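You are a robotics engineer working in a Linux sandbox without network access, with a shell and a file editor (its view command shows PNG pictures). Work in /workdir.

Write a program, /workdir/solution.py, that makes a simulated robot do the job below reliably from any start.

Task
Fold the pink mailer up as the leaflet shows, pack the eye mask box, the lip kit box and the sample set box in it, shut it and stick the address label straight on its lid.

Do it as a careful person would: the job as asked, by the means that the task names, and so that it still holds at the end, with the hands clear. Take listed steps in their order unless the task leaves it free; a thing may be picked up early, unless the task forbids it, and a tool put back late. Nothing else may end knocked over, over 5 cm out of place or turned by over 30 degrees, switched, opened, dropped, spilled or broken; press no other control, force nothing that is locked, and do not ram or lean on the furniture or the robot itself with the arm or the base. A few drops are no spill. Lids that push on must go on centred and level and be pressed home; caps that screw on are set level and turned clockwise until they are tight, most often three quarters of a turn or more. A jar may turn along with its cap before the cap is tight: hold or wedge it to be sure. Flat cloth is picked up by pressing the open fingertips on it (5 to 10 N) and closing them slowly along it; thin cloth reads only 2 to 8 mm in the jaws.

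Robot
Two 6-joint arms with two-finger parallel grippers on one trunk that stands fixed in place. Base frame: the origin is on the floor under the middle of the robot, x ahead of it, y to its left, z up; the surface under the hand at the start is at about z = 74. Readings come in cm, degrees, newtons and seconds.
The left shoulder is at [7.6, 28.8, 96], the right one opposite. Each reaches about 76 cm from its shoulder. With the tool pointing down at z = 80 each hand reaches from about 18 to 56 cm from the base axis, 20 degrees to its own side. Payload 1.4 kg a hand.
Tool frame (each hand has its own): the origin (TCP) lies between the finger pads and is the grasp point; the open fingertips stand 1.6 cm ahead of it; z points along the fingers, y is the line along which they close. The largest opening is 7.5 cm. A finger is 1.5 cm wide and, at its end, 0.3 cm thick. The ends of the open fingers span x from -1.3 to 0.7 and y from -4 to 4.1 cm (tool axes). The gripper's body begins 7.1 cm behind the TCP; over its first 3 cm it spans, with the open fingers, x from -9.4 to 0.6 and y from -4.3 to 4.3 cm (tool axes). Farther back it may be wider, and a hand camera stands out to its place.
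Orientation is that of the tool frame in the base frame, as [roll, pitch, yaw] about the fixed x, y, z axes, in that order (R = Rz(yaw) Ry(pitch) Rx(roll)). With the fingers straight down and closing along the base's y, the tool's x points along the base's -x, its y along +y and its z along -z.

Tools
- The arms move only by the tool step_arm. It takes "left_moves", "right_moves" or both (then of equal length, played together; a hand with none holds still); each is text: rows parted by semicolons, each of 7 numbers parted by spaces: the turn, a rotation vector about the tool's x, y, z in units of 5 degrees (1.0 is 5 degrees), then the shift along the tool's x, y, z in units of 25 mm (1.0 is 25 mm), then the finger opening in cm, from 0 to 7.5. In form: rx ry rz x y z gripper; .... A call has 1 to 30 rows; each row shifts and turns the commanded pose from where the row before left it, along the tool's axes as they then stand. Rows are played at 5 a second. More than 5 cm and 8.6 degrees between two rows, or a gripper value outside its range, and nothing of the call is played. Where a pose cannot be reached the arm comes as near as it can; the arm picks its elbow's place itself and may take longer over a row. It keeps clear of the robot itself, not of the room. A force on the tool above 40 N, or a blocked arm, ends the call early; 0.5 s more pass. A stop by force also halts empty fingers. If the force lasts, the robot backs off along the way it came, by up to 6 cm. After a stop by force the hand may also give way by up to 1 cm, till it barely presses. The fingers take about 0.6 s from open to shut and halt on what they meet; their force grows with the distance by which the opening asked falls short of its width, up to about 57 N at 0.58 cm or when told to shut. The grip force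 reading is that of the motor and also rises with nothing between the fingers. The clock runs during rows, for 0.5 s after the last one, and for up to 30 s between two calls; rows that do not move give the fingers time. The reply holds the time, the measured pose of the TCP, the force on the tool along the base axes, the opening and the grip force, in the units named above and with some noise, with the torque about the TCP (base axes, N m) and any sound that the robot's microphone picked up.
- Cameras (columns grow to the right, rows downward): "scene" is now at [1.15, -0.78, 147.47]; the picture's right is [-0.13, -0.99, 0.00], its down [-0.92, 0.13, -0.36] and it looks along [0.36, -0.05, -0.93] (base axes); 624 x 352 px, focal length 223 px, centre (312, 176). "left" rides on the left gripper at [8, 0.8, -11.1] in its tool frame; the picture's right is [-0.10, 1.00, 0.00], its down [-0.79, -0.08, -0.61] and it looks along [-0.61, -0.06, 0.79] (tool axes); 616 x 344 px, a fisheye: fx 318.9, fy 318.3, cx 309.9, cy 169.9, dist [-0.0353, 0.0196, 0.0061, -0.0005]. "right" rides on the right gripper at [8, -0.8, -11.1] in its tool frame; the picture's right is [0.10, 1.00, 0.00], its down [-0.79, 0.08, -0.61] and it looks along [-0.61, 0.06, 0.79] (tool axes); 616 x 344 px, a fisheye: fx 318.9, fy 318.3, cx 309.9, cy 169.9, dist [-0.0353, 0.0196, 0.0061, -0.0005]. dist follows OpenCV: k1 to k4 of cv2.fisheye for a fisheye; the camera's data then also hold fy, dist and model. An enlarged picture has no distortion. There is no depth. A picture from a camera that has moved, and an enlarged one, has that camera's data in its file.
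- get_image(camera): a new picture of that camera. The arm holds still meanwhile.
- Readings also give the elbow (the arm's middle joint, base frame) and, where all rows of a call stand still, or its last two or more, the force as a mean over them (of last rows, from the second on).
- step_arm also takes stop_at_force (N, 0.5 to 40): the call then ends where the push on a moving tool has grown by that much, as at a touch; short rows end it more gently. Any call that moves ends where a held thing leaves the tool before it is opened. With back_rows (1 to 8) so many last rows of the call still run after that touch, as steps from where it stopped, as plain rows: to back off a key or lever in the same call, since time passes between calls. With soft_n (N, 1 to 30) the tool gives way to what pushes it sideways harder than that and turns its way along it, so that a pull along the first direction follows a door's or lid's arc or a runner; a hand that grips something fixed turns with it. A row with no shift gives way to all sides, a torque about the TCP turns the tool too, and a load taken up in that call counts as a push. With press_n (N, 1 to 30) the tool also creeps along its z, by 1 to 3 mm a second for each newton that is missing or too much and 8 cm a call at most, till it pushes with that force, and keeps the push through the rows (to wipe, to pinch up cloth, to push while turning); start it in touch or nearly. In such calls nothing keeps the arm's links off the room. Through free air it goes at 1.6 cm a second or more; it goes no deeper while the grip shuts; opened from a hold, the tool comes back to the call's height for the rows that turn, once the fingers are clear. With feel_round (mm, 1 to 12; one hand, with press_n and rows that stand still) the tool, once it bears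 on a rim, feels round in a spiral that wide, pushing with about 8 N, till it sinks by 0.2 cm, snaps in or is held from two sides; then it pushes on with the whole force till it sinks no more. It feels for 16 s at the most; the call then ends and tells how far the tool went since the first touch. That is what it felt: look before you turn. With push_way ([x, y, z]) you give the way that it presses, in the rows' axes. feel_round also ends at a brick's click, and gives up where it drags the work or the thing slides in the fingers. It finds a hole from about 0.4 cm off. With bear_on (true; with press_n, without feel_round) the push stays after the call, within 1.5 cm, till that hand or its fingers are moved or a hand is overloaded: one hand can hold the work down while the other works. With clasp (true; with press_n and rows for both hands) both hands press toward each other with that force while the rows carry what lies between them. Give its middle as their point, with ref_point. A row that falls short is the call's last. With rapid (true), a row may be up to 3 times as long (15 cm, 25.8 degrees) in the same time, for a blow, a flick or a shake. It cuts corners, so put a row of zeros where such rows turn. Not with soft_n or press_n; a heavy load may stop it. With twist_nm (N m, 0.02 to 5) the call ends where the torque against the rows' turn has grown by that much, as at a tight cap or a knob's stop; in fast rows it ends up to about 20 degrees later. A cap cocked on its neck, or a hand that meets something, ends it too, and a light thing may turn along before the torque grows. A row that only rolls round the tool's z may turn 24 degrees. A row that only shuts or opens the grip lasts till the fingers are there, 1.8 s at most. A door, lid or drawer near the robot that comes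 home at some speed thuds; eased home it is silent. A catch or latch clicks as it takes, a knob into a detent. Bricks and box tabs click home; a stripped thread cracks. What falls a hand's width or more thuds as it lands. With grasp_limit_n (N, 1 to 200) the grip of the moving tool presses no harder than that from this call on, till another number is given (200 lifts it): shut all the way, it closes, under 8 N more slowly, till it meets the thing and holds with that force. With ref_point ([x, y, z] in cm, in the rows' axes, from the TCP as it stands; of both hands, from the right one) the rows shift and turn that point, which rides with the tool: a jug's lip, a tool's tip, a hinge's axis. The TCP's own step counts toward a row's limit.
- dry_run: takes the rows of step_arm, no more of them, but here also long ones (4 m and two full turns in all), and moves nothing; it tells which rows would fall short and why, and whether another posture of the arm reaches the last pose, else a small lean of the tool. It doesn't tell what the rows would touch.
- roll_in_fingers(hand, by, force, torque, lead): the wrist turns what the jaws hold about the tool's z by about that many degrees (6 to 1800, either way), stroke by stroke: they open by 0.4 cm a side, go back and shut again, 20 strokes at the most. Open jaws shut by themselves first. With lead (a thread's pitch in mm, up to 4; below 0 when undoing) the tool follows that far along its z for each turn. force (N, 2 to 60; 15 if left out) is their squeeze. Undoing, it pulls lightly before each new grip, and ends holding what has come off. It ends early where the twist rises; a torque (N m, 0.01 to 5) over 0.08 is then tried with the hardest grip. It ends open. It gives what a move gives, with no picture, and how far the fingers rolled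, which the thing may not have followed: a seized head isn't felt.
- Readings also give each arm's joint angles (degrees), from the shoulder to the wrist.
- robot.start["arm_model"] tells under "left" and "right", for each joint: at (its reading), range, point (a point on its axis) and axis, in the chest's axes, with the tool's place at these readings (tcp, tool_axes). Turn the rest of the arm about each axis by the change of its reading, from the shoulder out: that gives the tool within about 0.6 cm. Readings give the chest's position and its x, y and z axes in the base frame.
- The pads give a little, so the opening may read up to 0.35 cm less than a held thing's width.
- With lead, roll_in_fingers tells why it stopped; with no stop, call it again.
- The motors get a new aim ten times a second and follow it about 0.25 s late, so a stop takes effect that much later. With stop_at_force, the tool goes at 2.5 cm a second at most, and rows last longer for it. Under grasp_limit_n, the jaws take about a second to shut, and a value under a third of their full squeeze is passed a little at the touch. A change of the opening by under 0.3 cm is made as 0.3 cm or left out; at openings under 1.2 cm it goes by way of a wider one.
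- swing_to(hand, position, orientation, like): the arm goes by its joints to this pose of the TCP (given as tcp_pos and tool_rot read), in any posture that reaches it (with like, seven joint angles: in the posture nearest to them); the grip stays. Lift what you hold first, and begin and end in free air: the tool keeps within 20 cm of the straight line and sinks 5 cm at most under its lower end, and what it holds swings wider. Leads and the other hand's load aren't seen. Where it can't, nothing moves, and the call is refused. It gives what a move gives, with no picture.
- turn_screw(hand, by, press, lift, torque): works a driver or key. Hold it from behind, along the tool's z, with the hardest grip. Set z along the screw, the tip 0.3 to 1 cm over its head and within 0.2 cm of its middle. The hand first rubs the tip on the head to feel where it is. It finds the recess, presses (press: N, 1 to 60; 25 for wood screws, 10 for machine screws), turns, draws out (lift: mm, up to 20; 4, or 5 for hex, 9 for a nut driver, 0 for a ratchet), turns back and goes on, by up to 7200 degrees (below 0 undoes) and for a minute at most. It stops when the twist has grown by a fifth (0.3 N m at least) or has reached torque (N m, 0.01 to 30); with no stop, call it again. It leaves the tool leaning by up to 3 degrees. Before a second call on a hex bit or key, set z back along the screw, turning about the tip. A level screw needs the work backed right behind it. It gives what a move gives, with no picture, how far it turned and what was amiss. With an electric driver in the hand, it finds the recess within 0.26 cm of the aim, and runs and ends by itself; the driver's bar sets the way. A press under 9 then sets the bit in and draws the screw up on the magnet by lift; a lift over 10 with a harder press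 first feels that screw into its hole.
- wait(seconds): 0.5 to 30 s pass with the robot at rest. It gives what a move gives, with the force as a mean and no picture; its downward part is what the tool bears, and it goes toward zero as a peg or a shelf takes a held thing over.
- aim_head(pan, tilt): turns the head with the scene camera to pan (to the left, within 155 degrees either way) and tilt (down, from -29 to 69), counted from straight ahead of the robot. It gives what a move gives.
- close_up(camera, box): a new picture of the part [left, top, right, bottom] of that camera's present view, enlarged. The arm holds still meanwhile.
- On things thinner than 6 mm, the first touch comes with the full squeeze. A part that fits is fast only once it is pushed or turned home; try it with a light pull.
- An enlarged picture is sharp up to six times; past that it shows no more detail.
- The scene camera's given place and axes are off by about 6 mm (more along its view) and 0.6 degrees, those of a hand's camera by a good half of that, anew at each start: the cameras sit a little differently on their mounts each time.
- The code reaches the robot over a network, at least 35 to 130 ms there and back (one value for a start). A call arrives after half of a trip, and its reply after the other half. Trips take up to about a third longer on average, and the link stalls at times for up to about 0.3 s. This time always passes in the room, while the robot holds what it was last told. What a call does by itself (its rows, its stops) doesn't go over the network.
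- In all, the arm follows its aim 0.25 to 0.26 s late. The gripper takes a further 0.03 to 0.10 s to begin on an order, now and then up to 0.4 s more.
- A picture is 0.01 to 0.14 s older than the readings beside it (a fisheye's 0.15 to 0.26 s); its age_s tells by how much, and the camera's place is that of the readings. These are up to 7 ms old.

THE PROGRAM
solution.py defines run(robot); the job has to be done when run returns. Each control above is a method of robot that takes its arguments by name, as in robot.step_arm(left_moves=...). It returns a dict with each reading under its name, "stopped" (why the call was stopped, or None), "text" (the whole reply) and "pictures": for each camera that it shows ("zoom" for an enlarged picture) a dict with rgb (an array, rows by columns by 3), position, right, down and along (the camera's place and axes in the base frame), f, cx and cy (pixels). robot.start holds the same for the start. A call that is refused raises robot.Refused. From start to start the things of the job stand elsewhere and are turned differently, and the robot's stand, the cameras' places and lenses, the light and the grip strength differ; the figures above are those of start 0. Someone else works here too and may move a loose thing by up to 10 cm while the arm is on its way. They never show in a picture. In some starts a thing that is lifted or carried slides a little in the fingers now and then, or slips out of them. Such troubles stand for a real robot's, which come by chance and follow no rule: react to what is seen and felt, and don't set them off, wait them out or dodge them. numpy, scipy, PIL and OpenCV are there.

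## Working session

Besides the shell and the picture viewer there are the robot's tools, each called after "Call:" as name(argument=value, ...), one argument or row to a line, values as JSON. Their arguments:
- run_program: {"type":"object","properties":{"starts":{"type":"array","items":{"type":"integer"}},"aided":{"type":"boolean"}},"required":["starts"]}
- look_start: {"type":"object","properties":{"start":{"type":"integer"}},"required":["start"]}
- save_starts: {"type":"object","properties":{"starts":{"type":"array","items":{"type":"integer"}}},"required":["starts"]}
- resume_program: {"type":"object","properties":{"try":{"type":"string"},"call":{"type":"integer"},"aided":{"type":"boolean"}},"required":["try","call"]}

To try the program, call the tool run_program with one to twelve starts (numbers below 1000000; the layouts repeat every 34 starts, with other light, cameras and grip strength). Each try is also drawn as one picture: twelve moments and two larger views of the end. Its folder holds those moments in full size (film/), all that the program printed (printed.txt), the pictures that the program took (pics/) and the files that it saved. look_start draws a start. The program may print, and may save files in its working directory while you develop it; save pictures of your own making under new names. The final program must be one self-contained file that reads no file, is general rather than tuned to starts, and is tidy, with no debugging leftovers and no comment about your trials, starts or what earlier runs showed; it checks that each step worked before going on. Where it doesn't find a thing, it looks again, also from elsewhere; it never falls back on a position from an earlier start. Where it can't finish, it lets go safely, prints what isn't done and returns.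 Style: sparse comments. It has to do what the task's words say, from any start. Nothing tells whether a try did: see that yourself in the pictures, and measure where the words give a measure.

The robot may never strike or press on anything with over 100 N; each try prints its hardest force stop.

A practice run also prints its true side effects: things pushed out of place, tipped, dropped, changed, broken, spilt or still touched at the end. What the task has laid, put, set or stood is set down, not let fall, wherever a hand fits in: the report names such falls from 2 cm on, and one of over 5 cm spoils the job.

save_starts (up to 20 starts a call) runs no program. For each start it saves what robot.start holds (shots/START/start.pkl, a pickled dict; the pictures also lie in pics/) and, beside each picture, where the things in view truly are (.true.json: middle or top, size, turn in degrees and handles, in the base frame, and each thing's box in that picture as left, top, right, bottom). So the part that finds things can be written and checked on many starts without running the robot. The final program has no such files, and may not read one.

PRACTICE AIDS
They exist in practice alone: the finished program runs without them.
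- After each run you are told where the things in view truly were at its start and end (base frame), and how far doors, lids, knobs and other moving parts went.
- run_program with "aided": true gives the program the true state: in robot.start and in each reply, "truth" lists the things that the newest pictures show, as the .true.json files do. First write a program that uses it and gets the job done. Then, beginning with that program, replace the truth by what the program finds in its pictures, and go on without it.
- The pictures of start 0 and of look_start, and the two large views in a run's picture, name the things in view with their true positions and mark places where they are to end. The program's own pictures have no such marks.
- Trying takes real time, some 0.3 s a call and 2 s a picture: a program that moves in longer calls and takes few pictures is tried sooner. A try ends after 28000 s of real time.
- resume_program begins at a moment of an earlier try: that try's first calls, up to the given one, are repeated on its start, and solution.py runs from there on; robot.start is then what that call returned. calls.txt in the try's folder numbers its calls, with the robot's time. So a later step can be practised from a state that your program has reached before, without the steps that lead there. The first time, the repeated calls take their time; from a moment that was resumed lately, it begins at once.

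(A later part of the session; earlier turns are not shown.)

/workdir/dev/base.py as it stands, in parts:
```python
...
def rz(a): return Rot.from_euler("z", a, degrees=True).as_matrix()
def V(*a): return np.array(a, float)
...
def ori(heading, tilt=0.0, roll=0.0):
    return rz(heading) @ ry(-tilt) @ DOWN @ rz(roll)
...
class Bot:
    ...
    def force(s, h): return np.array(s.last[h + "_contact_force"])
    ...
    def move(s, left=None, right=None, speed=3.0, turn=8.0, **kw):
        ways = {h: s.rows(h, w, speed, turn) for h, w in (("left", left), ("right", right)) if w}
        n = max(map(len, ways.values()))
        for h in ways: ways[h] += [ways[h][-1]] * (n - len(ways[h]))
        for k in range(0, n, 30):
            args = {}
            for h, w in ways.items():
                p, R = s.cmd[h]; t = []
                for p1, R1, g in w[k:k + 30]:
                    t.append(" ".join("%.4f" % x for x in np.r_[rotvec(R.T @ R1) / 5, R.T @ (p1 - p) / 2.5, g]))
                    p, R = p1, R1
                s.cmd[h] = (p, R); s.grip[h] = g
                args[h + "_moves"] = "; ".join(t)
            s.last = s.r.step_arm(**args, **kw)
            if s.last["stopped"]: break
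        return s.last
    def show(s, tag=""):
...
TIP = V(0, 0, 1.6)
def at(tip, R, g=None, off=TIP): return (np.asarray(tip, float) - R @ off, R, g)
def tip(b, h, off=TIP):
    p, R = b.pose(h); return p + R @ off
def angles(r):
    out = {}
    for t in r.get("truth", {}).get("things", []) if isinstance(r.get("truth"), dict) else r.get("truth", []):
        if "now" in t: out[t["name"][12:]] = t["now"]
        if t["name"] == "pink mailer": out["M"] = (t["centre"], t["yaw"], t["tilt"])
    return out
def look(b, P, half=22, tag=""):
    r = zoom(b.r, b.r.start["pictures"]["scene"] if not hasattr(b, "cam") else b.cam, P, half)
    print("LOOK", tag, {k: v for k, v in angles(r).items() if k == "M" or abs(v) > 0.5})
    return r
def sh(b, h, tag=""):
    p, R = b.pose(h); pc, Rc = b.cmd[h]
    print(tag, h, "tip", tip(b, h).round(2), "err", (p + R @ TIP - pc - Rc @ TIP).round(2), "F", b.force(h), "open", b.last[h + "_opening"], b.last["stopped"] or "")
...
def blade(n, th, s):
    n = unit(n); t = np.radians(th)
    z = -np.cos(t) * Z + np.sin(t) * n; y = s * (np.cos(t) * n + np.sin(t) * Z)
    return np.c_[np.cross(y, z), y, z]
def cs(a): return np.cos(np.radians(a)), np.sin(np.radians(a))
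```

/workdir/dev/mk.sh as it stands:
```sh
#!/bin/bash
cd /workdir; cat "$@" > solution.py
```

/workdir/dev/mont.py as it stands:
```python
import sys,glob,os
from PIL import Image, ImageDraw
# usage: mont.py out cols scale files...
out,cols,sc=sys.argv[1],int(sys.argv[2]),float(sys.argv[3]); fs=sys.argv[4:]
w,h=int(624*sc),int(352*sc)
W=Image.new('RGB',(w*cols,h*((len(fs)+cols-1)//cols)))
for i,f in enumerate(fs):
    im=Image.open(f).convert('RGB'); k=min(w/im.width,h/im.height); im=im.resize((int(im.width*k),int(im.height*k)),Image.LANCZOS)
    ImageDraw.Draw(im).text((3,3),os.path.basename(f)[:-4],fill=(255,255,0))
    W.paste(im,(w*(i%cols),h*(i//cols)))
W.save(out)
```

```bash
cd /workdir; python3 dev/mont.py m1.png 2 1 $(ls runs/008_start4/film/* | sed -n '5p;8p') $(ls runs/008_start4/pics/*zoom.png | sed -n '1p;3p'); cat > dev/t.py <<'EOF'
exec(open('dev/base.py').read())
for s,pts in ((4,[(100,270),(470,205),(520,338),(112,272)]),(0,[(152,218),(456,197),(484,282),(134,329)])):
    pic=pickle.load(open(f'shots/{s}/start.pkl','rb'))['pictures']['scene']
    for z in (74,80,85):
        o=[]
        for u,v in pts:
            d=pic['along']+pic['right']*(u-pic['cx'])/pic['f']+pic['down']*(v-pic['cy'])/pic['f']
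            o.append((pic['position']+d*(z-pic['position'][2])/d[2]).round(1)[:2])
        print(s,z,o)
EOF
python3 dev/t.py
```

```text
4 74 [array([18.7, 59. ]), array([ 25.6, -55.8]), array([-10.8, -53. ]), array([17.7, 55.4])]
4 80 [array([17.4, 54.2]), array([ 23.7, -51.4]), array([ -9.8, -48.8]), array([16.5, 50.9])]
4 85 [array([16.3, 50.1]), array([ 22.1, -47.7]), array([ -8.9, -45.3]), array([15.4, 47.1])]
0 74 [array([21.8, 49.6]), array([ 15.3, -52.2]), array([-11. , -50.9]), array([-9.2, 50.7])]
0 80 [array([20.1, 45.5]), array([ 14.1, -48. ]), array([-10. , -46.8]), array([-8.4, 46.5])]
0 85 [array([18.7, 42. ]), array([ 13.2, -44.5]), array([ -9.2, -43.4]), array([-7.7, 43. ])]
```

View /workdir/m1.png

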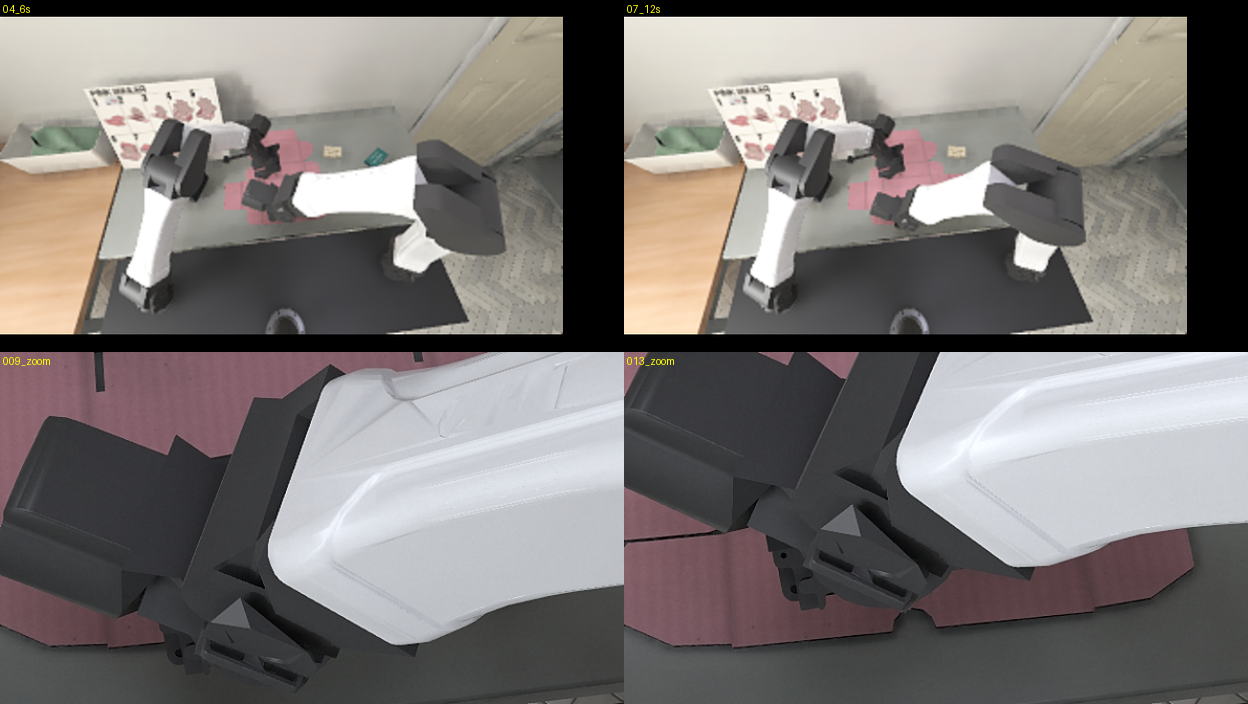

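```bash
cd /workdir; python3 - <<'EOF'
s=open('dev/base.py').read()
s=s.replace('''            if s.last["stopped"]: break
''','''            note(s.last)
            if s.last["stopped"]: break
''')
s+='''
STD = ("time_s", "left_", "right_", "left joints", "right joints", "chest", "head pan")
def note(r):
    for l in r["text"].split("\\n"):
        if not l.startswith(STD): print("   NOTE", l[:400])
'''
open('dev/base.py','w').write(s)
EOF
cat > dev/e1.py <<'EOF'
def run(robot):
    b=Bot(robot)
    C=V(41.2,1.5,74); A=rz(-96)
    def M(u,v,z): return C+A@V(u,v,z)
    RL=ori(-90,35)
    b.move(left=[at(M(-9,9,12),RL,6),at(M(-9,9,2),RL,6)], right=[at(M(3,-10,12),blade(A[:,1],22,-1),3)])
    b.move(left=[at(M(-7,9,-1.5),RL,6)],speed=0.7)
    g=3; off=V(0,g/2,1.6); RR=blade(A[:,1],22,-1)
    def go(*pts,speed=0.5):
        b.move(right=[at(M(3,v,z),RR,g,off) for v,z in pts],speed=speed)
        t=tip(b,"right",off); print(np.round(pts[-1],1),(A.T@(t-C)).round(2),b.force("right"),b.last["stopped"])
    go((-14,5),(-14,1.5),speed=3)
    go((-14,0))
    go((-11,0))
    go((-11,1.6),speed=0.25)
    go((-10,3.2))
    look(b,M(3,-8,0),16)
    go((-9,4))
    look(b,M(3,-8,0),16)
    b.move(right=[at(M(3,-15,3),RR,3,off),at(M(3,-15,3),RR,0,off)]);look(b,M(3,-8,0),16,"rel")
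    g=0; off=TIP
    def arc(a,r=4.8): c,s=cs(a); return (-5.9-r*c-0.3*s,0.3+r*s-0.3*c)
    go((-14,0.6),(-11,0.6),speed=1)
    for top in (60,90,120,150,170):
        go(*[arc(a) for a in range(10,top+1,10)],speed=1.5)
        look(b,M(3,-6,0),16,f"at {top}")
        go(*[arc(a) for a in range(top,0,-10)],speed=1.5)
        look(b,M(3,-6,0),16,"released")
    robot.wait(seconds=20)
    look(b,M(3,-6,0),16,"waited")
    print(robot.dry_run(right_moves="0 0 0 0 5 0 0; 0 0 0 0 5 0 0;0 0 0 0 5 0 0")["text"])
    go((-18,2),(-26,2),speed=2)
    print(b.last["text"])
EOF
dev/mk.sh dev/base.py dev/e1.py
```

```text
(no output)
```

Call:
run_program(
  starts=[13],
  aided=true,
)

```text
start 13: the program ran to its end; ended at 71 s after 37 calls; force stops 0; side effects: parcel back is still touched; picture: runs/009_start13/film.png
truly, at the start (base frame, cm): pink mailer middle [41.2, 1.5, 74.1], turned -96.0 degrees; eye mask box middle [37.9, -34.9, 74.8], turned 92.0 degrees; pink mailer inside top [41.6, 1.4, 74.3], turned -96.0 degrees; lip kit box middle [46.6, -30.1, 74.8], turned 76.0 degrees; sample set box middle [55.6, -30.7, 74.8], turned -32.0 degrees; address label middle [40.5, 35.6, 81.5], turned -91.0 degrees; label feeder middle [44.1, 35.5, 77.7], turned -91.0 degrees; pink mailer left inner wall middle [43.2, 20.8, 74.1], turned to 0.0 degrees (shut 90.0, open 0.0); mailer leaflet middle [62.1, 40.4, 87.3], turned -89.0 degrees; pink mailer left wall top middle [42.9, 17.4, 74.1], turned to 0.0 degrees (shut 90.0, open 0.0); pink mailer left front ear middle [33.5, 14.0, 74.1], turned to -0.0 degrees (shut 90.0, open 0.0); pink mailer left outer wall middle [42.5, 13.9, 74.1], turned to -0.0 degrees (shut 90.0, open 0.0); pink mailer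 left back ear middle [51.3, 12.1, 74.1], turned to 0.0 degrees (shut 90.0, open 0.0)
truly, at the end (base frame, cm): pink mailer middle [41.4, 1.0, 74.2], turned -96.0 degrees; eye mask box middle [37.9, -34.9, 74.8], turned 92.0 degrees; pink mailer inside top [41.8, 0.9, 74.3], turned -96.0 degrees; lip kit box middle [46.6, -30.1, 74.8], turned 76.0 degrees; sample set box middle [55.6, -30.7, 74.8], turned -32.0 degrees; address label middle [40.5, 35.6, 81.5], turned -91.0 degrees; pink mailer left back ear middle [51.4, 11.6, 74.2], turned to 0.0 degrees (shut 90.0, open 0.0); pink mailer left lid wing middle [60.4, 9.6, 74.2], turned to 0.0 degrees (shut 90.0, open 0.0); pink mailer back wall middle [50.4, 0.0, 74.1], turned to 0.0 degrees (shut 90.0, open 0.0); pink mailer left outer wall middle [42.7, 13.4, 74.2], turned to 0.0 degrees (shut 90.0, open 0.0); pink mailer front wall middle [32.4, 1.9, 74.2], turned to -0.0 degrees (shut 90.0, open 0.0); pink mailer left wall top middle [43.0, 16.9, 74.2], turned to -0.0 degrees (shut 90.0, open 0.0); pink mailer lid middle [59.2, -0.9, 74.1], turned to 0.0 degrees (shut 90.0, open 0.0); pink mailer left inner wall middle [43.4, 20.3, 74.2], turned to 0.0 degrees (shut 90.0, open 0.0); pink mailer right front ear middle [31.3, -9.7, 74.2], turned to -0.0 degrees (shut 90.0, open 0.0); pink mailer left front ear middle [33.7, 13.5, 74.2], turned to 0.0 degrees (shut 90.0, open 0.0)
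truly, parts that move: pink mailer left inner wall turns from 90 (shut) to 0 (open) degrees: 0 at the start, 0 to 0 on the way, 0 at the end; pink mailer left wall top turns from 90 (shut) to 0 (open) degrees: 0 at the start, 0 to 0 on the way, -0 at the end; pink mailer left front ear turns from 90 (shut) to 0 (open) degrees: -0 at the start, -0 to -0 on the way, 0 at the end; pink mailer left outer wall turns from 90 (shut) to 0 (open) degrees: -0 at the start, -0 to -0 on the way, 0 at the end; pink mailer left back ear turns from 90 (shut) to 0 (open) degrees: 0 at the start, 0 to 0 on the way, 0 at the end; pink mailer left lid wing turns from 90 (shut) to 0 (open) degrees: 0 at the start, 0 to 0 on the way, 0 at the end; pink mailer back wall turns from 90 (shut) to 0 (open) degrees: -0 at the start, -0 to -0 on the way, 0 at the end; pink mailer front wall turns from 90 (shut) to 0 (open) degrees: 0 at the start, 0 to 0 on the way, -0 at the end
{'M': ([41.4, 1.0, 74.2], -96.0, 0)}
[-11.    0.6] [  3.42 -11.16   0.76] [-0.6 -1.4  0.2] None
[-8.6  4.3] [ 3.38 -8.88  3.43] [-0.3 -0.7 -1.1] None
LOOK at 60 {'M': ([41.4, 1.0, 74.2], -96.0, 0)}
[-10.7   0.8] [  2.8  -10.39   1.46] [ 0.6 -0.1  0.5] None
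LOOK released {'M': ([41.4, 1.0, 74.2], -96.0, 0)}
[-6.2  5.1] [ 3.34 -6.35  4.53] [-0.2 -1.  -1. ] None
LOOK at 90 {'M': ([41.4, 1.0, 74.2], -96.0, 0)}
[-10.7   0.8] [  2.84 -10.35   1.35] [-0.5 -0.4  0.1] None
LOOK released {'M': ([41.4, 1.0, 74.2], -96.0, 0)}
[-3.8  4.6] [ 3.09 -3.89  4.85] [-1.4 -1.3  1.1] None
LOOK at 120 {'M': ([41.4, 1.0, 74.2], -96.0, 0)}
[-10.7   0.8] [  2.85 -10.43   1.36] [0.1 0.3 0.5] None
LOOK released {'M': ([41.4, 1.0, 74.2], -96.0, 0)}
[-1.9  3. ] [ 3.34 -2.22  3.32] [-1.4 -2.2  0.5] None
LOOK at 150 {'M': ([41.4, 1.0, 74.2], -96.0, 0)}
[-10.7   0.8] [  2.83 -10.39   1.28] [ 0.1 -0.1  1.5] None
LOOK released {'M': ([41.4, 1.0, 74.2], -96.0, 0)}
[-1.2  1.4] [ 3.46 -1.41  1.75] [-1.3 -1.4  0.4] None
LOOK at 170 {'M': ([41.4, 1.0, 74.2], -96.0, 0)}
[-10.7   0.8] [  2.93 -10.54   1.26] [ 0.7 -0.7  1.2] None
LOOK released {'M': ([41.4, 1.0, 74.2], -96.0, 0)}
LOOK waited {'M': ([41.4, 1.0, 74.2], -96.0, 0)}
right hand would fall short: row 1, 2, 3 (row 1: the arm would meet the robot's body; short by 6.0 cm and 0.0 degrees; no clear posture reaches the last pose from here)
   NOTE right hand out of reach, approached as far as the arm can: row 4 (row 4: the arm would meet the robot's body; short by 0.6 cm and 0.0 degrees)
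[-26   2] [  2.87 -17.36   1.49] [-0.1  1.7 -0.1] None
time_s: 71.2
left_tcp_pos: [51.48, 8.99, 75.92]
left_tool_rot: [179.6, 35.1, 90.8]
left_contact_force: [-1.8, 2.0, 5.5]
left_torque: [0.01, 0.2, -0.04]
left_opening: 5.99
left_gripper_force: 0.1
left_joint angles: [18.4, 55.3, 0.0, 76.4, 34.9, 57.2, -66.8]
left_elbow: [28.5, 22.49, 111.01]
right_tcp_pos: [23.05, 0.52, 76.98]
right_tool_rot: [-158.6, 0.1, -95.9]
right_contact_force: [-0.1, 1.7, -0.1]
right_torque: [0.02, 0.02, 0.03]
right_opening: 0.0
right_gripper_force: 39.7
right_joint angles: [72.1, 37.7, 0.0, 108.6, 29.0, 110.9, -12.8]
right_elbow: [11.6, -12.7, 116.91]
right hand out of reach, approached as far as the arm can: row 4 (row 4: the arm would meet the robot's body; short by 0.6 cm and 0.0 degrees)
right joints allow a turn about the tool's z of: [20.0, 0.0]
chest position: [-0.02, -0.0, 96.0]
chest axes: [[1.0, 0.0, 0.0001], [0.0, 1.0, 0.0], [-0.0001, 0.0, 1.0]]
head pan, tilt: [8.2, 64.6]
```

```bash
cd /workdir; head -14 runs/009_start13/printed.txt; python3 dev/mont.py m1.png 2 1 $(ls runs/009_start13/film/* | sed -n '2p') $(ls runs/009_start13/pics/*zoom.png | sed -n '1p')
```

```text
[-14.    1.5] [  2.83 -13.94   2.06] [-0.3 -0.3  0.9] None
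[-14   0] [  2.87 -13.96   0.56] [ 0.1 -0.5  0. ] None
[-11   0] [  3.3  -11.42   0.31] [-0.5 -0.9 -0.2] None
[-11.    1.6] [  3.43 -11.34   0.79] [ 0.4  1.  -0.5] None
[-10.    3.2] [  3.34 -10.34   2.46] [ 1.1  2.3 -2.2] None
LOOK  {'M': ([41.4, 1.0, 74.2], -96.0, 0)}
[-9  4] [ 3.5  -9.36  3.17] [-0.2  0.2 -0.7] None
LOOK  {'M': ([41.4, 1.0, 74.2], -96.0, 0)}
LOOK rel {'M': ([41.4, 1.0, 74.2], -96.0, 0)}
[-11.    0.6] [  3.42 -11.16   0.76] [-0.6 -1.4  0.2] None
[-8.6  4.3] [ 3.38 -8.88  3.43] [-0.3 -0.7 -1.1] None
LOOK at 60 {'M': ([41.4, 1.0, 74.2], -96.0, 0)}
[-10.7   0.8] [  2.8  -10.39   1.46] [ 0.6 -0.1  0.5] None
LOOK released {'M': ([41.4, 1.0, 74.2], -96.0, 0)}
```

View /workdir/m1.png

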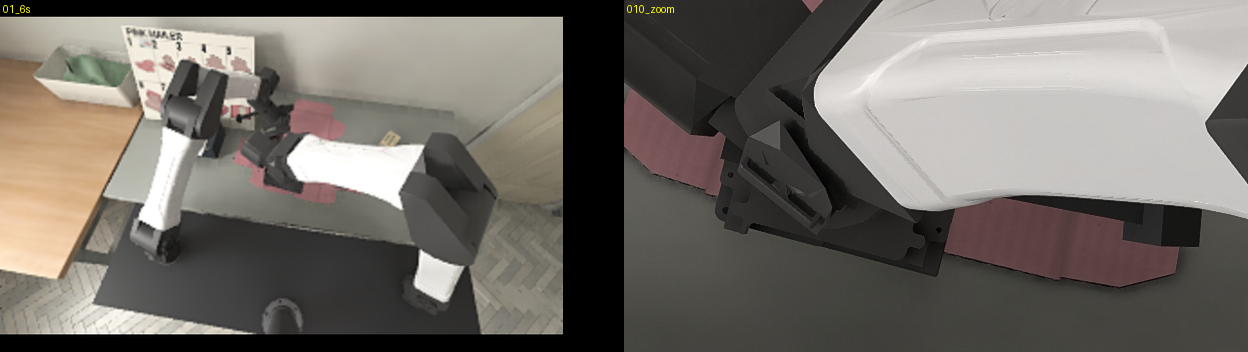

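```bash
cd /workdir; sed -i 's/go((-14,0))/go((-14,-0.8))/; s/go((-11,0))/go((-10.7,-0.6))/; s/go((-11,1.6),speed=0.25)/go((-10.7,1.8),speed=0.25)/; s/go((-14,0.6),(-11,0.6),speed=1)/go((-14,0),(-10,0),speed=1)/; /dry_run/,$d' dev/e1.py; dev/mk.sh dev/base.py dev/e1.py
```

```text
(no output)
```

Call:
run_program(
  starts=[13],
  aided=true,
)

```text
start 13: the program ran to its end; ended at 71 s after 35 calls; force stops 0; side effects: parcel back is still touched; picture: runs/010_start13/film.png
truly, at the start (base frame, cm): pink mailer middle [41.2, 1.5, 74.1], turned -96.0 degrees; eye mask box middle [37.9, -34.9, 74.8], turned 92.0 degrees; pink mailer inside top [41.6, 1.4, 74.3], turned -96.0 degrees; lip kit box middle [46.6, -30.1, 74.8], turned 76.0 degrees; sample set box middle [55.6, -30.7, 74.8], turned -32.0 degrees; address label middle [40.5, 35.6, 81.5], turned -91.0 degrees; label feeder middle [44.1, 35.5, 77.7], turned -91.0 degrees; pink mailer left inner wall middle [43.2, 20.8, 74.1], turned to 0.0 degrees (shut 90.0, open 0.0); mailer leaflet middle [62.1, 40.4, 87.3], turned -89.0 degrees; pink mailer left wall top middle [42.9, 17.4, 74.1], turned to 0.0 degrees (shut 90.0, open 0.0); pink mailer left front ear middle [33.5, 14.0, 74.1], turned to -0.0 degrees (shut 90.0, open 0.0); pink mailer left outer wall middle [42.5, 13.9, 74.1], turned to -0.0 degrees (shut 90.0, open 0.0); pink mailer left back ear middle [51.3, 12.1, 74.1], turned to 0.0 degrees (shut 90.0, open 0.0)
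truly, at the end (base frame, cm): pink mailer middle [42.0, 0.4, 74.2], turned -93.0 degrees; eye mask box middle [37.9, -34.9, 74.8], turned 92.0 degrees; pink mailer inside top [42.4, 0.4, 74.3], turned -93.0 degrees; lip kit box middle [46.6, -30.1, 74.8], turned 76.0 degrees; sample set box middle [55.6, -30.7, 74.8], turned -32.0 degrees; address label middle [40.5, 35.6, 81.5], turned -91.0 degrees; pink mailer left back ear middle [51.5, 11.6, 74.2], turned to 0.0 degrees (shut 90.0, open 0.0); pink mailer front wall middle [33.0, 0.9, 74.2], turned to -0.0 degrees (shut 90.0, open 0.0); pink mailer left lid wing middle [60.5, 10.1, 74.2], turned to 0.0 degrees (shut 90.0, open 0.0); pink mailer back wall middle [51.1, 0.0, 74.1], turned to -0.0 degrees (shut 90.0, open 0.0); pink mailer left outer wall middle [42.6, 12.9, 74.2], turned to 0.0 degrees (shut 90.0, open 0.0); pink mailer right front ear middle [32.6, -10.7, 74.2], turned to -0.0 degrees (shut 90.0, open 0.0); pink mailer left wall top middle [42.8, 16.4, 74.2], turned to -0.0 degrees (shut 90.0, open 0.0); pink mailer lid middle [60.0, -0.4, 74.1], turned to 0.0 degrees (shut 90.0, open 0.0); pink mailer left front ear middle [33.7, 12.5, 74.2], turned to 0.0 degrees (shut 90.0, open 0.0); pink mailer left inner wall middle [43.0, 19.8, 74.2], turned to -0.0 degrees (shut 90.0, open 0.0)
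truly, parts that move: pink mailer left inner wall turns from 90 (shut) to 0 (open) degrees: 0 at the start, 0 to 0 on the way, -0 at the end; pink mailer left wall top turns from 90 (shut) to 0 (open) degrees: 0 at the start, 0 to 0 on the way, -0 at the end; pink mailer left front ear turns from 90 (shut) to 0 (open) degrees: -0 at the start, -0 to -0 on the way, 0 at the end; pink mailer left outer wall turns from 90 (shut) to 0 (open) degrees: -0 at the start, -0 to -0 on the way, 0 at the end; pink mailer left back ear turns from 90 (shut) to 0 (open) degrees: 0 at the start, 0 to 0 on the way, 0 at the end; pink mailer left lid wing turns from 90 (shut) to 0 (open) degrees: 0 at the start, 0 to 0 on the way, 0 at the end; pink mailer back wall turns from 90 (shut) to 0 (open) degrees: -0 at the start, -0 to -0 on the way, -0 at the end; pink mailer front wall turns from 90 (shut) to 0 (open) degrees: 0 at the start, 0 to 0 on the way, -0 at the end
[-14.    1.5] [  2.97 -13.92   2.03] [0.2 0.6 0.4] None
[-14.   -0.8] [  2.87 -13.91   0.25] [-1.2  0.3  5.3] None
[-10.7  -0.6] [  2.94 -12.34   0.21] [-4.4 -1.7  5.3] None
[-10.7   1.8] [  3.27 -11.31   0.72] [-0.1 -0.1 -1.1] None
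[-10.    3.2] [  3.31 -10.53   2.23] [ 0.2  0.2 -1.6] None
LOOK  {'M': ([41.3, 1.1, 74.2], -97.0, 0)}
[-9  4] [ 3.35 -9.51  3.  ] [-0.5 -0.4 -0.9] None
LOOK  {'M': ([41.3, 1.1, 74.2], -97.0, 0)}
LOOK rel {'M': ([41.3, 1.1, 74.2], -97.0, 0)}
[-10   0] [  3.34 -10.7    0.23] [-0.3 -0.4  0.8] None
[-8.6  4.3] [ 3.22 -8.98  3.35] [-1.1  0.6 -0.7] None
LOOK at 60 {'M': ([42.0, 0.5, 74.2], -93.0, 0)}
[-10.7   0.8] [  2.77 -10.47   1.32] [-0.1  0.1  0.5] None
LOOK released {'M': ([42.0, 0.5, 74.2], -93.0, 0)}
[-6.2  5.1] [ 3.27 -6.32  4.6 ] [-0.8 -0.1 -1.1] None
LOOK at 90 {'M': ([42.0, 0.5, 74.2], -93.0, 0)}
[-10.7   0.8] [  2.87 -10.31   1.32] [-0.5 -1.1  1.5] None
LOOK released {'M': ([42.0, 0.5, 74.2], -93.0, 0)}
[-3.8  4.6] [ 3.11 -3.87  4.82] [-1.8 -1.1  0.7] None
LOOK at 120 {'M': ([42.0, 0.5, 74.2], -93.0, 0)}
[-10.7   0.8] [  2.88 -10.4    1.26] [ 0.8 -0.4  0.9] None
LOOK released {'M': ([42.0, 0.5, 74.2], -93.0, 0)}
[-1.9  3. ] [ 3.26 -2.13  3.36] [-2.6 -2.6  0.9] None
LOOK at 150 {'M': ([42.0, 0.5, 74.2], -93.0, 0)}
[-10.7   0.8] [  2.88 -10.47   1.24] [ 0.   0.3 -0.3] None
LOOK released {'M': ([42.0, 0.5, 74.2], -93.0, 0)}
[-1.2  1.4] [ 3.55 -1.42  1.73] [-1.2 -1.2  0.2] None
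LOOK at 170 {'M': ([42.0, 0.4, 74.2], -93.0, 0)}
[-10.7   0.8] [  2.93 -10.49   1.28] [ 0.7 -1.1  0.9] None
LOOK released {'M': ([42.0, 0.4, 74.2], -93.0, 0)}
LOOK waited {'M': ([42.0, 0.4, 74.2], -93.0, 0)}
```

```bash
cd /workdir; head -12 $(ls -d runs/* | tail -1)/printed.txt
```

```text
[-14.    1.5] [  2.97 -13.92   2.03] [0.2 0.6 0.4] None
[-14.   -0.8] [  2.87 -13.91   0.25] [-1.2  0.3  5.3] None
[-10.7  -0.6] [  2.94 -12.34   0.21] [-4.4 -1.7  5.3] None
[-10.7   1.8] [  3.27 -11.31   0.72] [-0.1 -0.1 -1.1] None
[-10.    3.2] [  3.31 -10.53   2.23] [ 0.2  0.2 -1.6] None
LOOK  {'M': ([41.3, 1.1, 74.2], -97.0, 0)}
[-9  4] [ 3.35 -9.51  3.  ] [-0.5 -0.4 -0.9] None
LOOK  {'M': ([41.3, 1.1, 74.2], -97.0, 0)}
LOOK rel {'M': ([41.3, 1.1, 74.2], -97.0, 0)}
[-10   0] [  3.34 -10.7    0.23] [-0.3 -0.4  0.8] None
[-8.6  4.3] [ 3.22 -8.98  3.35] [-1.1  0.6 -0.7] None
LOOK at 60 {'M': ([42.0, 0.5, 74.2], -93.0, 0)}
```

```bash
cd /workdir; cat >> dev/base.py <<'EOF'
def hand(b, h, tag=""):
    r = b.r.get_image(camera=h)
    print("HAND", tag, {k: v for k, v in angles(r).items() if k == "M" or abs(v) > 0.5})
    return r
EOF
cat > dev/e1.py <<'EOF'
def run(robot):
    b=Bot(robot)
    C=V(41.2,1.5,74); A=rz(-96)
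    def M(u,v,z): return C+A@V(u,v,z)
    RL=ori(-60,25,-60)
    b.move(left=[at(M(-3,9,12),RL,7),at(M(-3,9,2),RL,7)], right=[at(M(3,-10,12),blade(A[:,1],22,-1),3)])
    b.move(left=[at(M(-3,9,-2.5),RL,7)],speed=0.7); sh(b,"left")
    g=3; off=V(0,g/2,1.6); RR=blade(A[:,1],22,-1)
    def go(*pts,speed=0.5):
        b.move(right=[at(M(3,v,z),RR,g,off) for v,z in pts],speed=speed)
        t=tip(b,"right",off); print(np.round(pts[-1],1),(A.T@(t-C)).round(2),b.force("right"),b.last["stopped"])
    go((-14,5),(-14,1.5),speed=3)
    go((-14,-0.5))
    hand(b,"right")
    go((-11.5,-0.4))
    hand(b,"right")
    go((-10.2,-0.3))
    hand(b,"right")
    go((-10.2,1.0),speed=0.25)
    hand(b,"right")
    go((-10.2,1.8),speed=0.25)
    hand(b,"right")
    go((-10,3.2))
    hand(b,"right")
    go((-9,4))
    hand(b,"right")
EOF
dev/mk.sh dev/base.py dev/e1.py
```

```text
(no output)
```

Call:
run_program(
  starts=[13],
  aided=true,
)

```text
start 13: the program ran to its end; ended at 18 s after 17 calls; force stops 0; side effects: parcel back is still touched; picture: runs/011_start13/film.png
truly, at the start (base frame, cm): pink mailer middle [41.2, 1.5, 74.1], turned -96.0 degrees; eye mask box middle [37.9, -34.9, 74.8], turned 92.0 degrees; pink mailer inside top [41.6, 1.4, 74.3], turned -96.0 degrees; lip kit box middle [46.6, -30.1, 74.8], turned 76.0 degrees; sample set box middle [55.6, -30.7, 74.8], turned -32.0 degrees; address label middle [40.5, 35.6, 81.5], turned -91.0 degrees; label feeder middle [44.1, 35.5, 77.7], turned -91.0 degrees; pink mailer left inner wall middle [43.2, 20.8, 74.1], turned to 0.0 degrees (shut 90.0, open 0.0); mailer leaflet middle [62.1, 40.4, 87.3], turned -89.0 degrees; pink mailer left wall top middle [42.9, 17.4, 74.1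], turned to 0.0 degrees (shut 90.0, open 0.0); pink mailer left front ear middle [33.5, 14.0, 74.1], turned to -0.0 degrees (shut 90.0, open 0.0); pink mailer left outer wall middle [42.5, 13.9, 74.1], turned to -0.0 degrees (shut 90.0, open 0.0); pink mailer left back ear middle [51.3, 12.1, 74.1], turned to 0.0 degrees (shut 90.0, open 0.0)
truly, at the end (base frame, cm): pink mailer middle [41.4, 1.2, 74.2], turned -95.0 degrees; eye mask box middle [37.9, -34.9, 74.8], turned 92.0 degrees; pink mailer inside top [41.8, 1.2, 74.3], turned -95.0 degrees; lip kit box middle [46.6, -30.1, 74.8], turned 76.0 degrees; sample set box middle [55.6, -30.7, 74.8], turned -32.0 degrees; address label middle [40.5, 35.6, 81.5], turned -91.0 degrees; pink mailer back wall middle [50.5, 0.4, 74.1], turned to -0.0 degrees (shut 90.0, open 0.0); pink mailer front wall middle [32.4, 2.1, 74.2], turned to -0.0 degrees (shut 90.0, open 0.0); pink mailer left back ear middle [51.4, 12.0, 74.2], turned to 0.0 degrees (shut 90.0, open 0.0); pink mailer right front ear middle [31.4, -9.5, 74.2], turned to 0.0 degrees (shut 90.0, open 0.0); pink mailer lid middle [59.3, -0.5, 74.1], turned to 0.0 degrees (shut 90.0, open 0.0); pink mailer left lid wing middle [60.4, 10.0, 74.2], turned to 0.0 degrees (shut 90.0, open 0.0); pink mailer left outer wall middle [42.6, 13.7, 74.2], turned to 0.0 degrees (shut 90.0, open 0.0); pink mailer right outer wall middle [40.2, -11.2, 74.2], turned to -0.0 degrees (shut 90.0, open 0.0); pink mailer left wall top middle [42.9, 17.2, 74.2], turned to -0.0 degrees (shut 90.0, open 0.0); pink mailer left front ear middle [33.6, 13.7, 74.2], turned to 0.0 degrees (shut 90.0, open 0.0)
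truly, parts that move: pink mailer left inner wall turns from 90 (shut) to 0 (open) degrees: 0 at the start, 0 to 0 on the way, -0 at the end; pink mailer left wall top turns from 90 (shut) to 0 (open) degrees: 0 at the start, 0 to 0 on the way, -0 at the end; pink mailer left front ear turns from 90 (shut) to 0 (open) degrees: -0 at the start, -0 to -0 on the way, 0 at the end; pink mailer left outer wall turns from 90 (shut) to 0 (open) degrees: -0 at the start, -0 to -0 on the way, 0 at the end; pink mailer left back ear turns from 90 (shut) to 0 (open) degrees: 0 at the start, 0 to 0 on the way, 0 at the end; pink mailer back wall turns from 90 (shut) to 0 (open) degrees: -0 at the start, -0 to -0 on the way, -0 at the end; pink mailer lid turns from 90 (shut) to 0 (open) degrees: -0 at the start, -0 to -0 on the way, 0 at the end; pink mailer left lid wing turns from 90 (shut) to 0 (open) degrees: 0 at the start, 0 to 0 on the way, 0 at the end
   NOTE left hand out of reach, approached as far as the arm can: row 7 (row 7: the arm would meet the other arm; short by 0.7 cm and 0.0 degrees)
 left tip [50.85  3.59 75.76] err [0.39 0.04 4.26] F [-3.6  3.9 11.9] open 7.0 
[-14.    1.5] [  2.85 -13.89   2.  ] [-0.7 -0.7  0.9] None
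[-14.   -0.5] [  2.83 -13.92   0.27] [-1.3 -0.9  4.3] None
HAND  {'M': ([41.2, 1.5, 74.2], -96.0, 0)}
[-11.5  -0.4] [  3.   -12.8    0.22] [-3.3 -1.3  4.3] None
HAND  {'M': ([41.2, 1.5, 74.2], -96.0, 0)}
[-10.2  -0.3] [  3.27 -11.25   0.21] [-1.3 -1.   1.9] None
HAND  {'M': ([41.4, 1.3, 74.2], -95.0, 0)}
[-10.2   1. ] [  3.29 -11.24   0.33] [-0.9 -0.3 -0.8] None
HAND  {'M': ([41.4, 1.3, 74.2], -95.0, 0)}
[-10.2   1.8] [  3.32 -10.87   0.88] [ 0.  -0.1 -1.1] None
HAND  {'M': ([41.4, 1.2, 74.2], -95.0, 0)}
[-10.    3.2] [  3.25 -10.56   2.33] [-0.1  0.  -1.8] None
HAND  {'M': ([41.4, 1.2, 74.2], -95.0, 0)}
[-9  4] [ 3.3  -9.52  3.07] [ 0.6  0.3 -0.8] None
HAND  {'M': ([41.4, 1.2, 74.2], -95.0, 0)}
```

```bash
cd /workdir; R=$(ls -d runs/* | tail -1); python3 dev/mont.py m1.png 3 0.8 $(ls $R/pics/*right.png | tail -6)
```

```text
(no output)
```

View /workdir/m1.png

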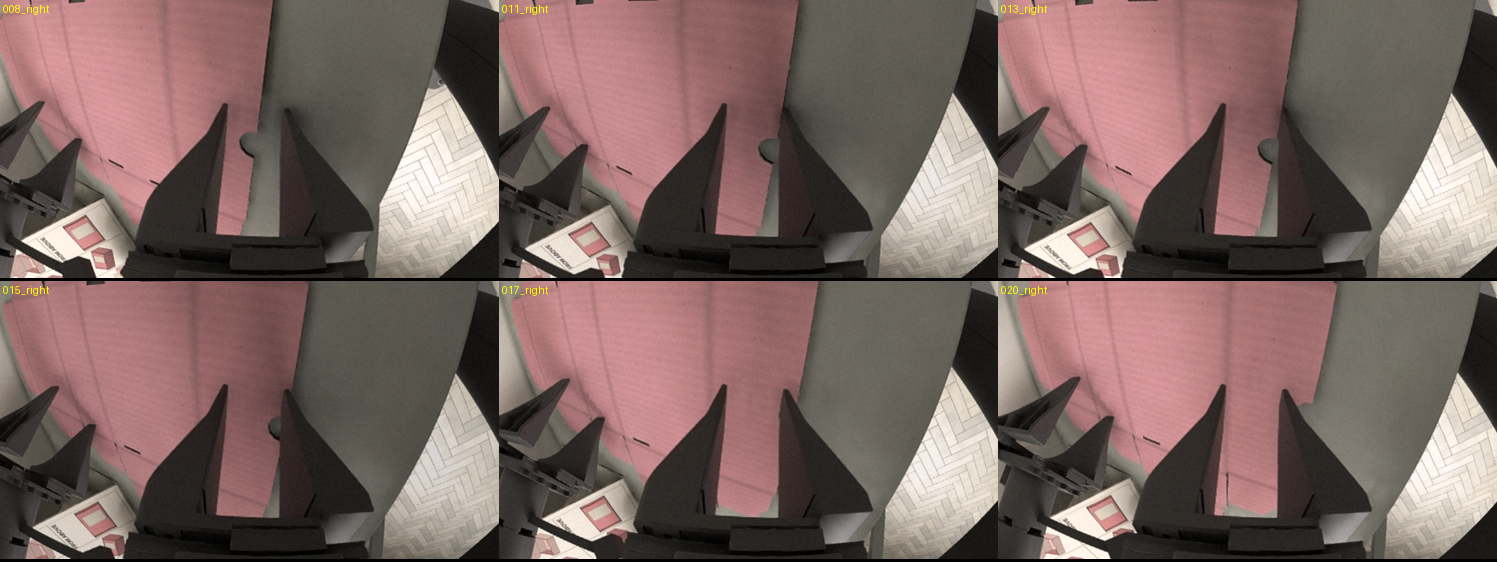

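```bash
cd /workdir; cat > dev/e1.py <<'EOF'
def run(robot):
    b=Bot(robot)
    C=V(41.2,1.5,74); A=rz(-96)
    def M(u,v,z): return C+A@V(u,v,z)
    RL=ori(-60,25,-60)
    b.move(left=[at(M(-5,10,12),RL,7),at(M(-5,10,2),RL,7)], right=[at(M(5,-14,12),blade(A[:,1],22,-1),3)])
    b.move(left=[at(M(-5,10,-1),RL,7)],speed=0.7); sh(b,"left")
    g=3; off=V(0,g/2,1.6); RR=blade(A[:,1],22,-1)
    def go(*pts,speed=0.5,**k):
        b.move(right=[at(M(4,v,z),RR,g,off) for v,z in pts],speed=speed,**k)
        t=tip(b,"right",off); print(np.round(pts[-1],1),(A.T@(t-C)).round(2),b.force("right"),b.last["stopped"])
    go((-14,5),(-14,1.5),speed=3)
    go((-14,-0.5))
    go((-11.5,-0.4))
    go((-10.2,-0.3))
    go((-9.5,-0.3))
    go((-9,-0.3))
    go((-9,1.8),speed=0.25)
    hand(b,"right")
    go((-9,3.2))
    hand(b,"right")
    go((-8,4.5))
    hand(b,"right")
    b.move(right=[at(M(4,-15,3),RR,3,off),at(M(4,-15,3),RR,0,off)]);hand(b,"right","rel")
    g=0; off=TIP
    def arc(a,r=4.8): c,s=cs(a); return (-5.9-r*c-0.3*s,0.3+r*s-0.3*c)
    go((-14,0),(-10,0),speed=1)
    for top in (60,90,120,150,170):
        go(*[arc(a) for a in range(10,top+1,10)],speed=1.5)
        hand(b,"right",f"at {top}")
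        go(*[arc(a) for a in range(top,0,-10)],speed=1.5)
        hand(b,"right","released")
    robot.wait(seconds=10)
    hand(b,"right","waited")
EOF
dev/mk.sh dev/base.py dev/e1.py
```

```text
(no output)
```

Call:
run_program(
  starts=[13],
  aided=true,
)

```text
start 13: the program ran to its end; ended at 64 s after 39 calls; force stops 0; side effects: parcel left back ear is still touched; picture: runs/012_start13/film.png
truly, at the start (base frame, cm): pink mailer middle [41.2, 1.5, 74.1], turned -96.0 degrees; eye mask box middle [37.9, -34.9, 74.8], turned 92.0 degrees; pink mailer inside top [41.6, 1.4, 74.3], turned -96.0 degrees; lip kit box middle [46.6, -30.1, 74.8], turned 76.0 degrees; sample set box middle [55.6, -30.7, 74.8], turned -32.0 degrees; address label middle [40.5, 35.6, 81.5], turned -91.0 degrees; label feeder middle [44.1, 35.5, 77.7], turned -91.0 degrees; pink mailer left inner wall middle [43.2, 20.8, 74.1], turned to 0.0 degrees (shut 90.0, open 0.0); mailer leaflet middle [62.1, 40.4, 87.3], turned -89.0 degrees; pink mailer left wall top middle [42.9, 17.4, 74.1], turned to 0.0 degrees (shut 90.0, open 0.0); pink mailer left front ear middle [33.5, 14.0, 74.1], turned to -0.0 degrees (shut 90.0, open 0.0); pink mailer left outer wall middle [42.5, 13.9, 74.1], turned to -0.0 degrees (shut 90.0, open 0.0); pink mailer left back ear middle [51.3, 12.1, 74.1], turned to 0.0 degrees (shut 90.0, open 0.0)
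truly, at the end (base frame, cm): pink mailer middle [42.7, 0.1, 74.2], turned -90.0 degrees; eye mask box middle [37.9, -34.9, 74.8], turned 92.0 degrees; pink mailer inside top [43.1, 0.1, 74.3], turned -90.0 degrees; lip kit box middle [46.6, -30.1, 74.8], turned 76.0 degrees; sample set box middle [55.6, -30.7, 74.8], turned -32.0 degrees; address label middle [40.5, 35.6, 81.5], turned -91.0 degrees; pink mailer front wall middle [33.7, 0.0, 74.2], turned to -0.0 degrees (shut 90.0, open 0.0); pink mailer left back ear middle [51.6, 11.7, 74.1], turned to 0.0 degrees (shut 90.0, open 0.0); pink mailer back wall middle [51.8, 0.1, 74.1], turned to -0.0 degrees (shut 90.0, open 0.0); pink mailer left lid wing middle [60.7, 10.6, 74.2], turned to 0.0 degrees (shut 90.0, open 0.0); pink mailer lid middle [60.7, 0.1, 74.1], turned to 0.0 degrees (shut 90.0, open 0.0); pink mailer right front ear middle [33.8, -11.6, 74.2], turned to 0.0 degrees (shut 90.0, open 0.0); pink mailer left outer wall middle [42.7, 12.6, 74.2], turned to 0.0 degrees (shut 90.0, open 0.0); pink mailer left front ear middle [33.8, 11.7, 74.2], turned to 0.0 degrees (shut 90.0, open 0.0); pink mailer left wall top middle [42.7, 16.0, 74.2], turned to -0.0 degrees (shut 90.0, open 0.0); pink mailer left inner wall middle [42.7, 19.5, 74.2], turned to -0.0 degrees (shut 90.0, open 0.0)
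truly, parts that move: pink mailer left inner wall turns from 90 (shut) to 0 (open) degrees: 0 at the start, 0 to 0 on the way, -0 at the end; pink mailer left wall top turns from 90 (shut) to 0 (open) degrees: 0 at the start, 0 to 0 on the way, -0 at the end; pink mailer left front ear turns from 90 (shut) to 0 (open) degrees: -0 at the start, -0 to -0 on the way, 0 at the end; pink mailer left outer wall turns from 90 (shut) to 0 (open) degrees: -0 at the start, -0 to -0 on the way, 0 at the end; pink mailer left back ear turns from 90 (shut) to 0 (open) degrees: 0 at the start, 0 to 0 on the way, 0 at the end; pink mailer back wall turns from 90 (shut) to 0 (open) degrees: -0 at the start, -0 to -0 on the way, -0 at the end; pink mailer left lid wing turns from 90 (shut) to 0 (open) degrees: 0 at the start, 0 to 0 on the way, 0 at the end; pink mailer lid turns from 90 (shut) to 0 (open) degrees: -0 at the start, -0 to -0 on the way, 0 at the end
 left tip [52.13  5.64 75.77] err [0.46 0.21 2.77] F [-2.2  2.7  8.7] open 7.0 
[-14.    1.5] [  3.73 -14.17   2.05] [-0.2 -0.1  1.2] None
[-14.   -0.5] [  3.78 -14.2    0.25] [-2.4  1.4  5.8] None
[-11.5  -0.4] [  4.04 -12.63   0.24] [-3.9 -0.6  4. ] None
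[-10.2  -0.3] [  4.27 -11.2    0.21] [-1.6 -1.9  1.8] None
[-9.5 -0.3] [  4.18 -10.48   0.19] [-2.3 -0.9  1.4] None
[-9.  -0.3] [  4.25 -10.     0.18] [-1.9 -1.3  1.4] None
[-9.   1.8] [ 4.19 -9.64  0.99] [-0.7 -0.4 -1. ] None
HAND  {'M': ([42.7, 0.1, 74.2], -90.0, 0)}
[-9.   3.2] [ 4.27 -9.49  2.33] [ 0.2  1.4 -1.4] None
HAND  {'M': ([42.7, 0.1, 74.2], -90.0, 0)}
[-8.   4.5] [ 4.18 -8.64  3.58] [ 0.5  1.  -0.8] None
HAND  {'M': ([42.7, 0.1, 74.2], -90.0, 0)}
HAND rel {'M': ([42.7, 0.1, 74.2], -90.0, 0)}
[-10   0] [  4.49 -10.25   0.35] [-1.5 -1.5  0.3] None
[-8.6  4.3] [ 4.43 -8.87  3.43] [-0.2  0.4 -1.6] None
HAND at 60 {'M': ([42.7, 0.1, 74.2], -90.0, 0)}
[-10.7   0.8] [  4.07 -10.37   1.39] [-0.5  0.4  0.6] None
HAND released {'M': ([42.7, 0.1, 74.2], -90.0, 0)}
[-6.2  5.1] [ 4.15 -6.35  4.67] [-0.9 -0.3 -0.2] None
HAND at 90 {'M': ([42.7, 0.1, 74.2], -90.0, 0)}
[-10.7   0.8] [  3.96 -10.51   1.47] [0.2 1.4 1.3] None
HAND released {'M': ([42.7, 0.1, 74.2], -90.0, 0)}
[-3.8  4.6] [ 4.16 -3.96  5.03] [-1.  -1.4  0.5] None
HAND at 120 {'M': ([42.7, 0.1, 74.2], -90.0, 0)}
[-10.7   0.8] [  3.91 -10.57   1.37] [ 0.8 -1.3  0.5] None
HAND released {'M': ([42.7, 0.1, 74.2], -90.0, 0)}
[-1.9  3. ] [ 4.39 -2.25  3.34] [-1.4 -0.1  0.2] None
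HAND at 150 {'M': ([42.7, 0.1, 74.2], -90.0, 0)}
[-10.7   0.8] [  3.9  -10.6    1.46] [-0.3  0.   0.3] None
HAND released {'M': ([42.7, 0.1, 74.2], -90.0, 0)}
[-1.2  1.4] [ 4.34 -1.55  1.82] [-0.5 -1.1  0.5] None
HAND at 170 {'M': ([42.7, 0.1, 74.2], -90.0, 0)}
[-10.7   0.8] [  3.9  -10.44   1.33] [-0.1 -0.2  0.7] None
HAND released {'M': ([42.7, 0.1, 74.2], -90.0, 0)}
HAND waited {'M': ([42.7, 0.1, 74.2], -90.0, 0)}
```

```bash
cd /workdir; R=$(ls -d runs/* | tail -1); head -16 $R/printed.txt; python3 dev/mont.py m1.png 4 0.6 $(ls $R/pics/*right.png | tail -15 | head -12)
```

```text
 left tip [52.13  5.64 75.77] err [0.46 0.21 2.77] F [-2.2  2.7  8.7] open 7.0 
[-14.    1.5] [  3.73 -14.17   2.05] [-0.2 -0.1  1.2] None
[-14.   -0.5] [  3.78 -14.2    0.25] [-2.4  1.4  5.8] None
[-11.5  -0.4] [  4.04 -12.63   0.24] [-3.9 -0.6  4. ] None
[-10.2  -0.3] [  4.27 -11.2    0.21] [-1.6 -1.9  1.8] None
[-9.5 -0.3] [  4.18 -10.48   0.19] [-2.3 -0.9  1.4] None
[-9.  -0.3] [  4.25 -10.     0.18] [-1.9 -1.3  1.4] None
[-9.   1.8] [ 4.19 -9.64  0.99] [-0.7 -0.4 -1. ] None
HAND  {'M': ([42.7, 0.1, 74.2], -90.0, 0)}
[-9.   3.2] [ 4.27 -9.49  2.33] [ 0.2  1.4 -1.4] None
HAND  {'M': ([42.7, 0.1, 74.2], -90.0, 0)}
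[-8.   4.5] [ 4.18 -8.64  3.58] [ 0.5  1.  -0.8] None
HAND  {'M': ([42.7, 0.1, 74.2], -90.0, 0)}
HAND rel {'M': ([42.7, 0.1, 74.2], -90.0, 0)}
[-10   0] [  4.49 -10.25   0.35] [-1.5 -1.5  0.3] None
[-8.6  4.3] [ 4.43 -8.87  3.43] [-0.2  0.4 -1.6] None
```

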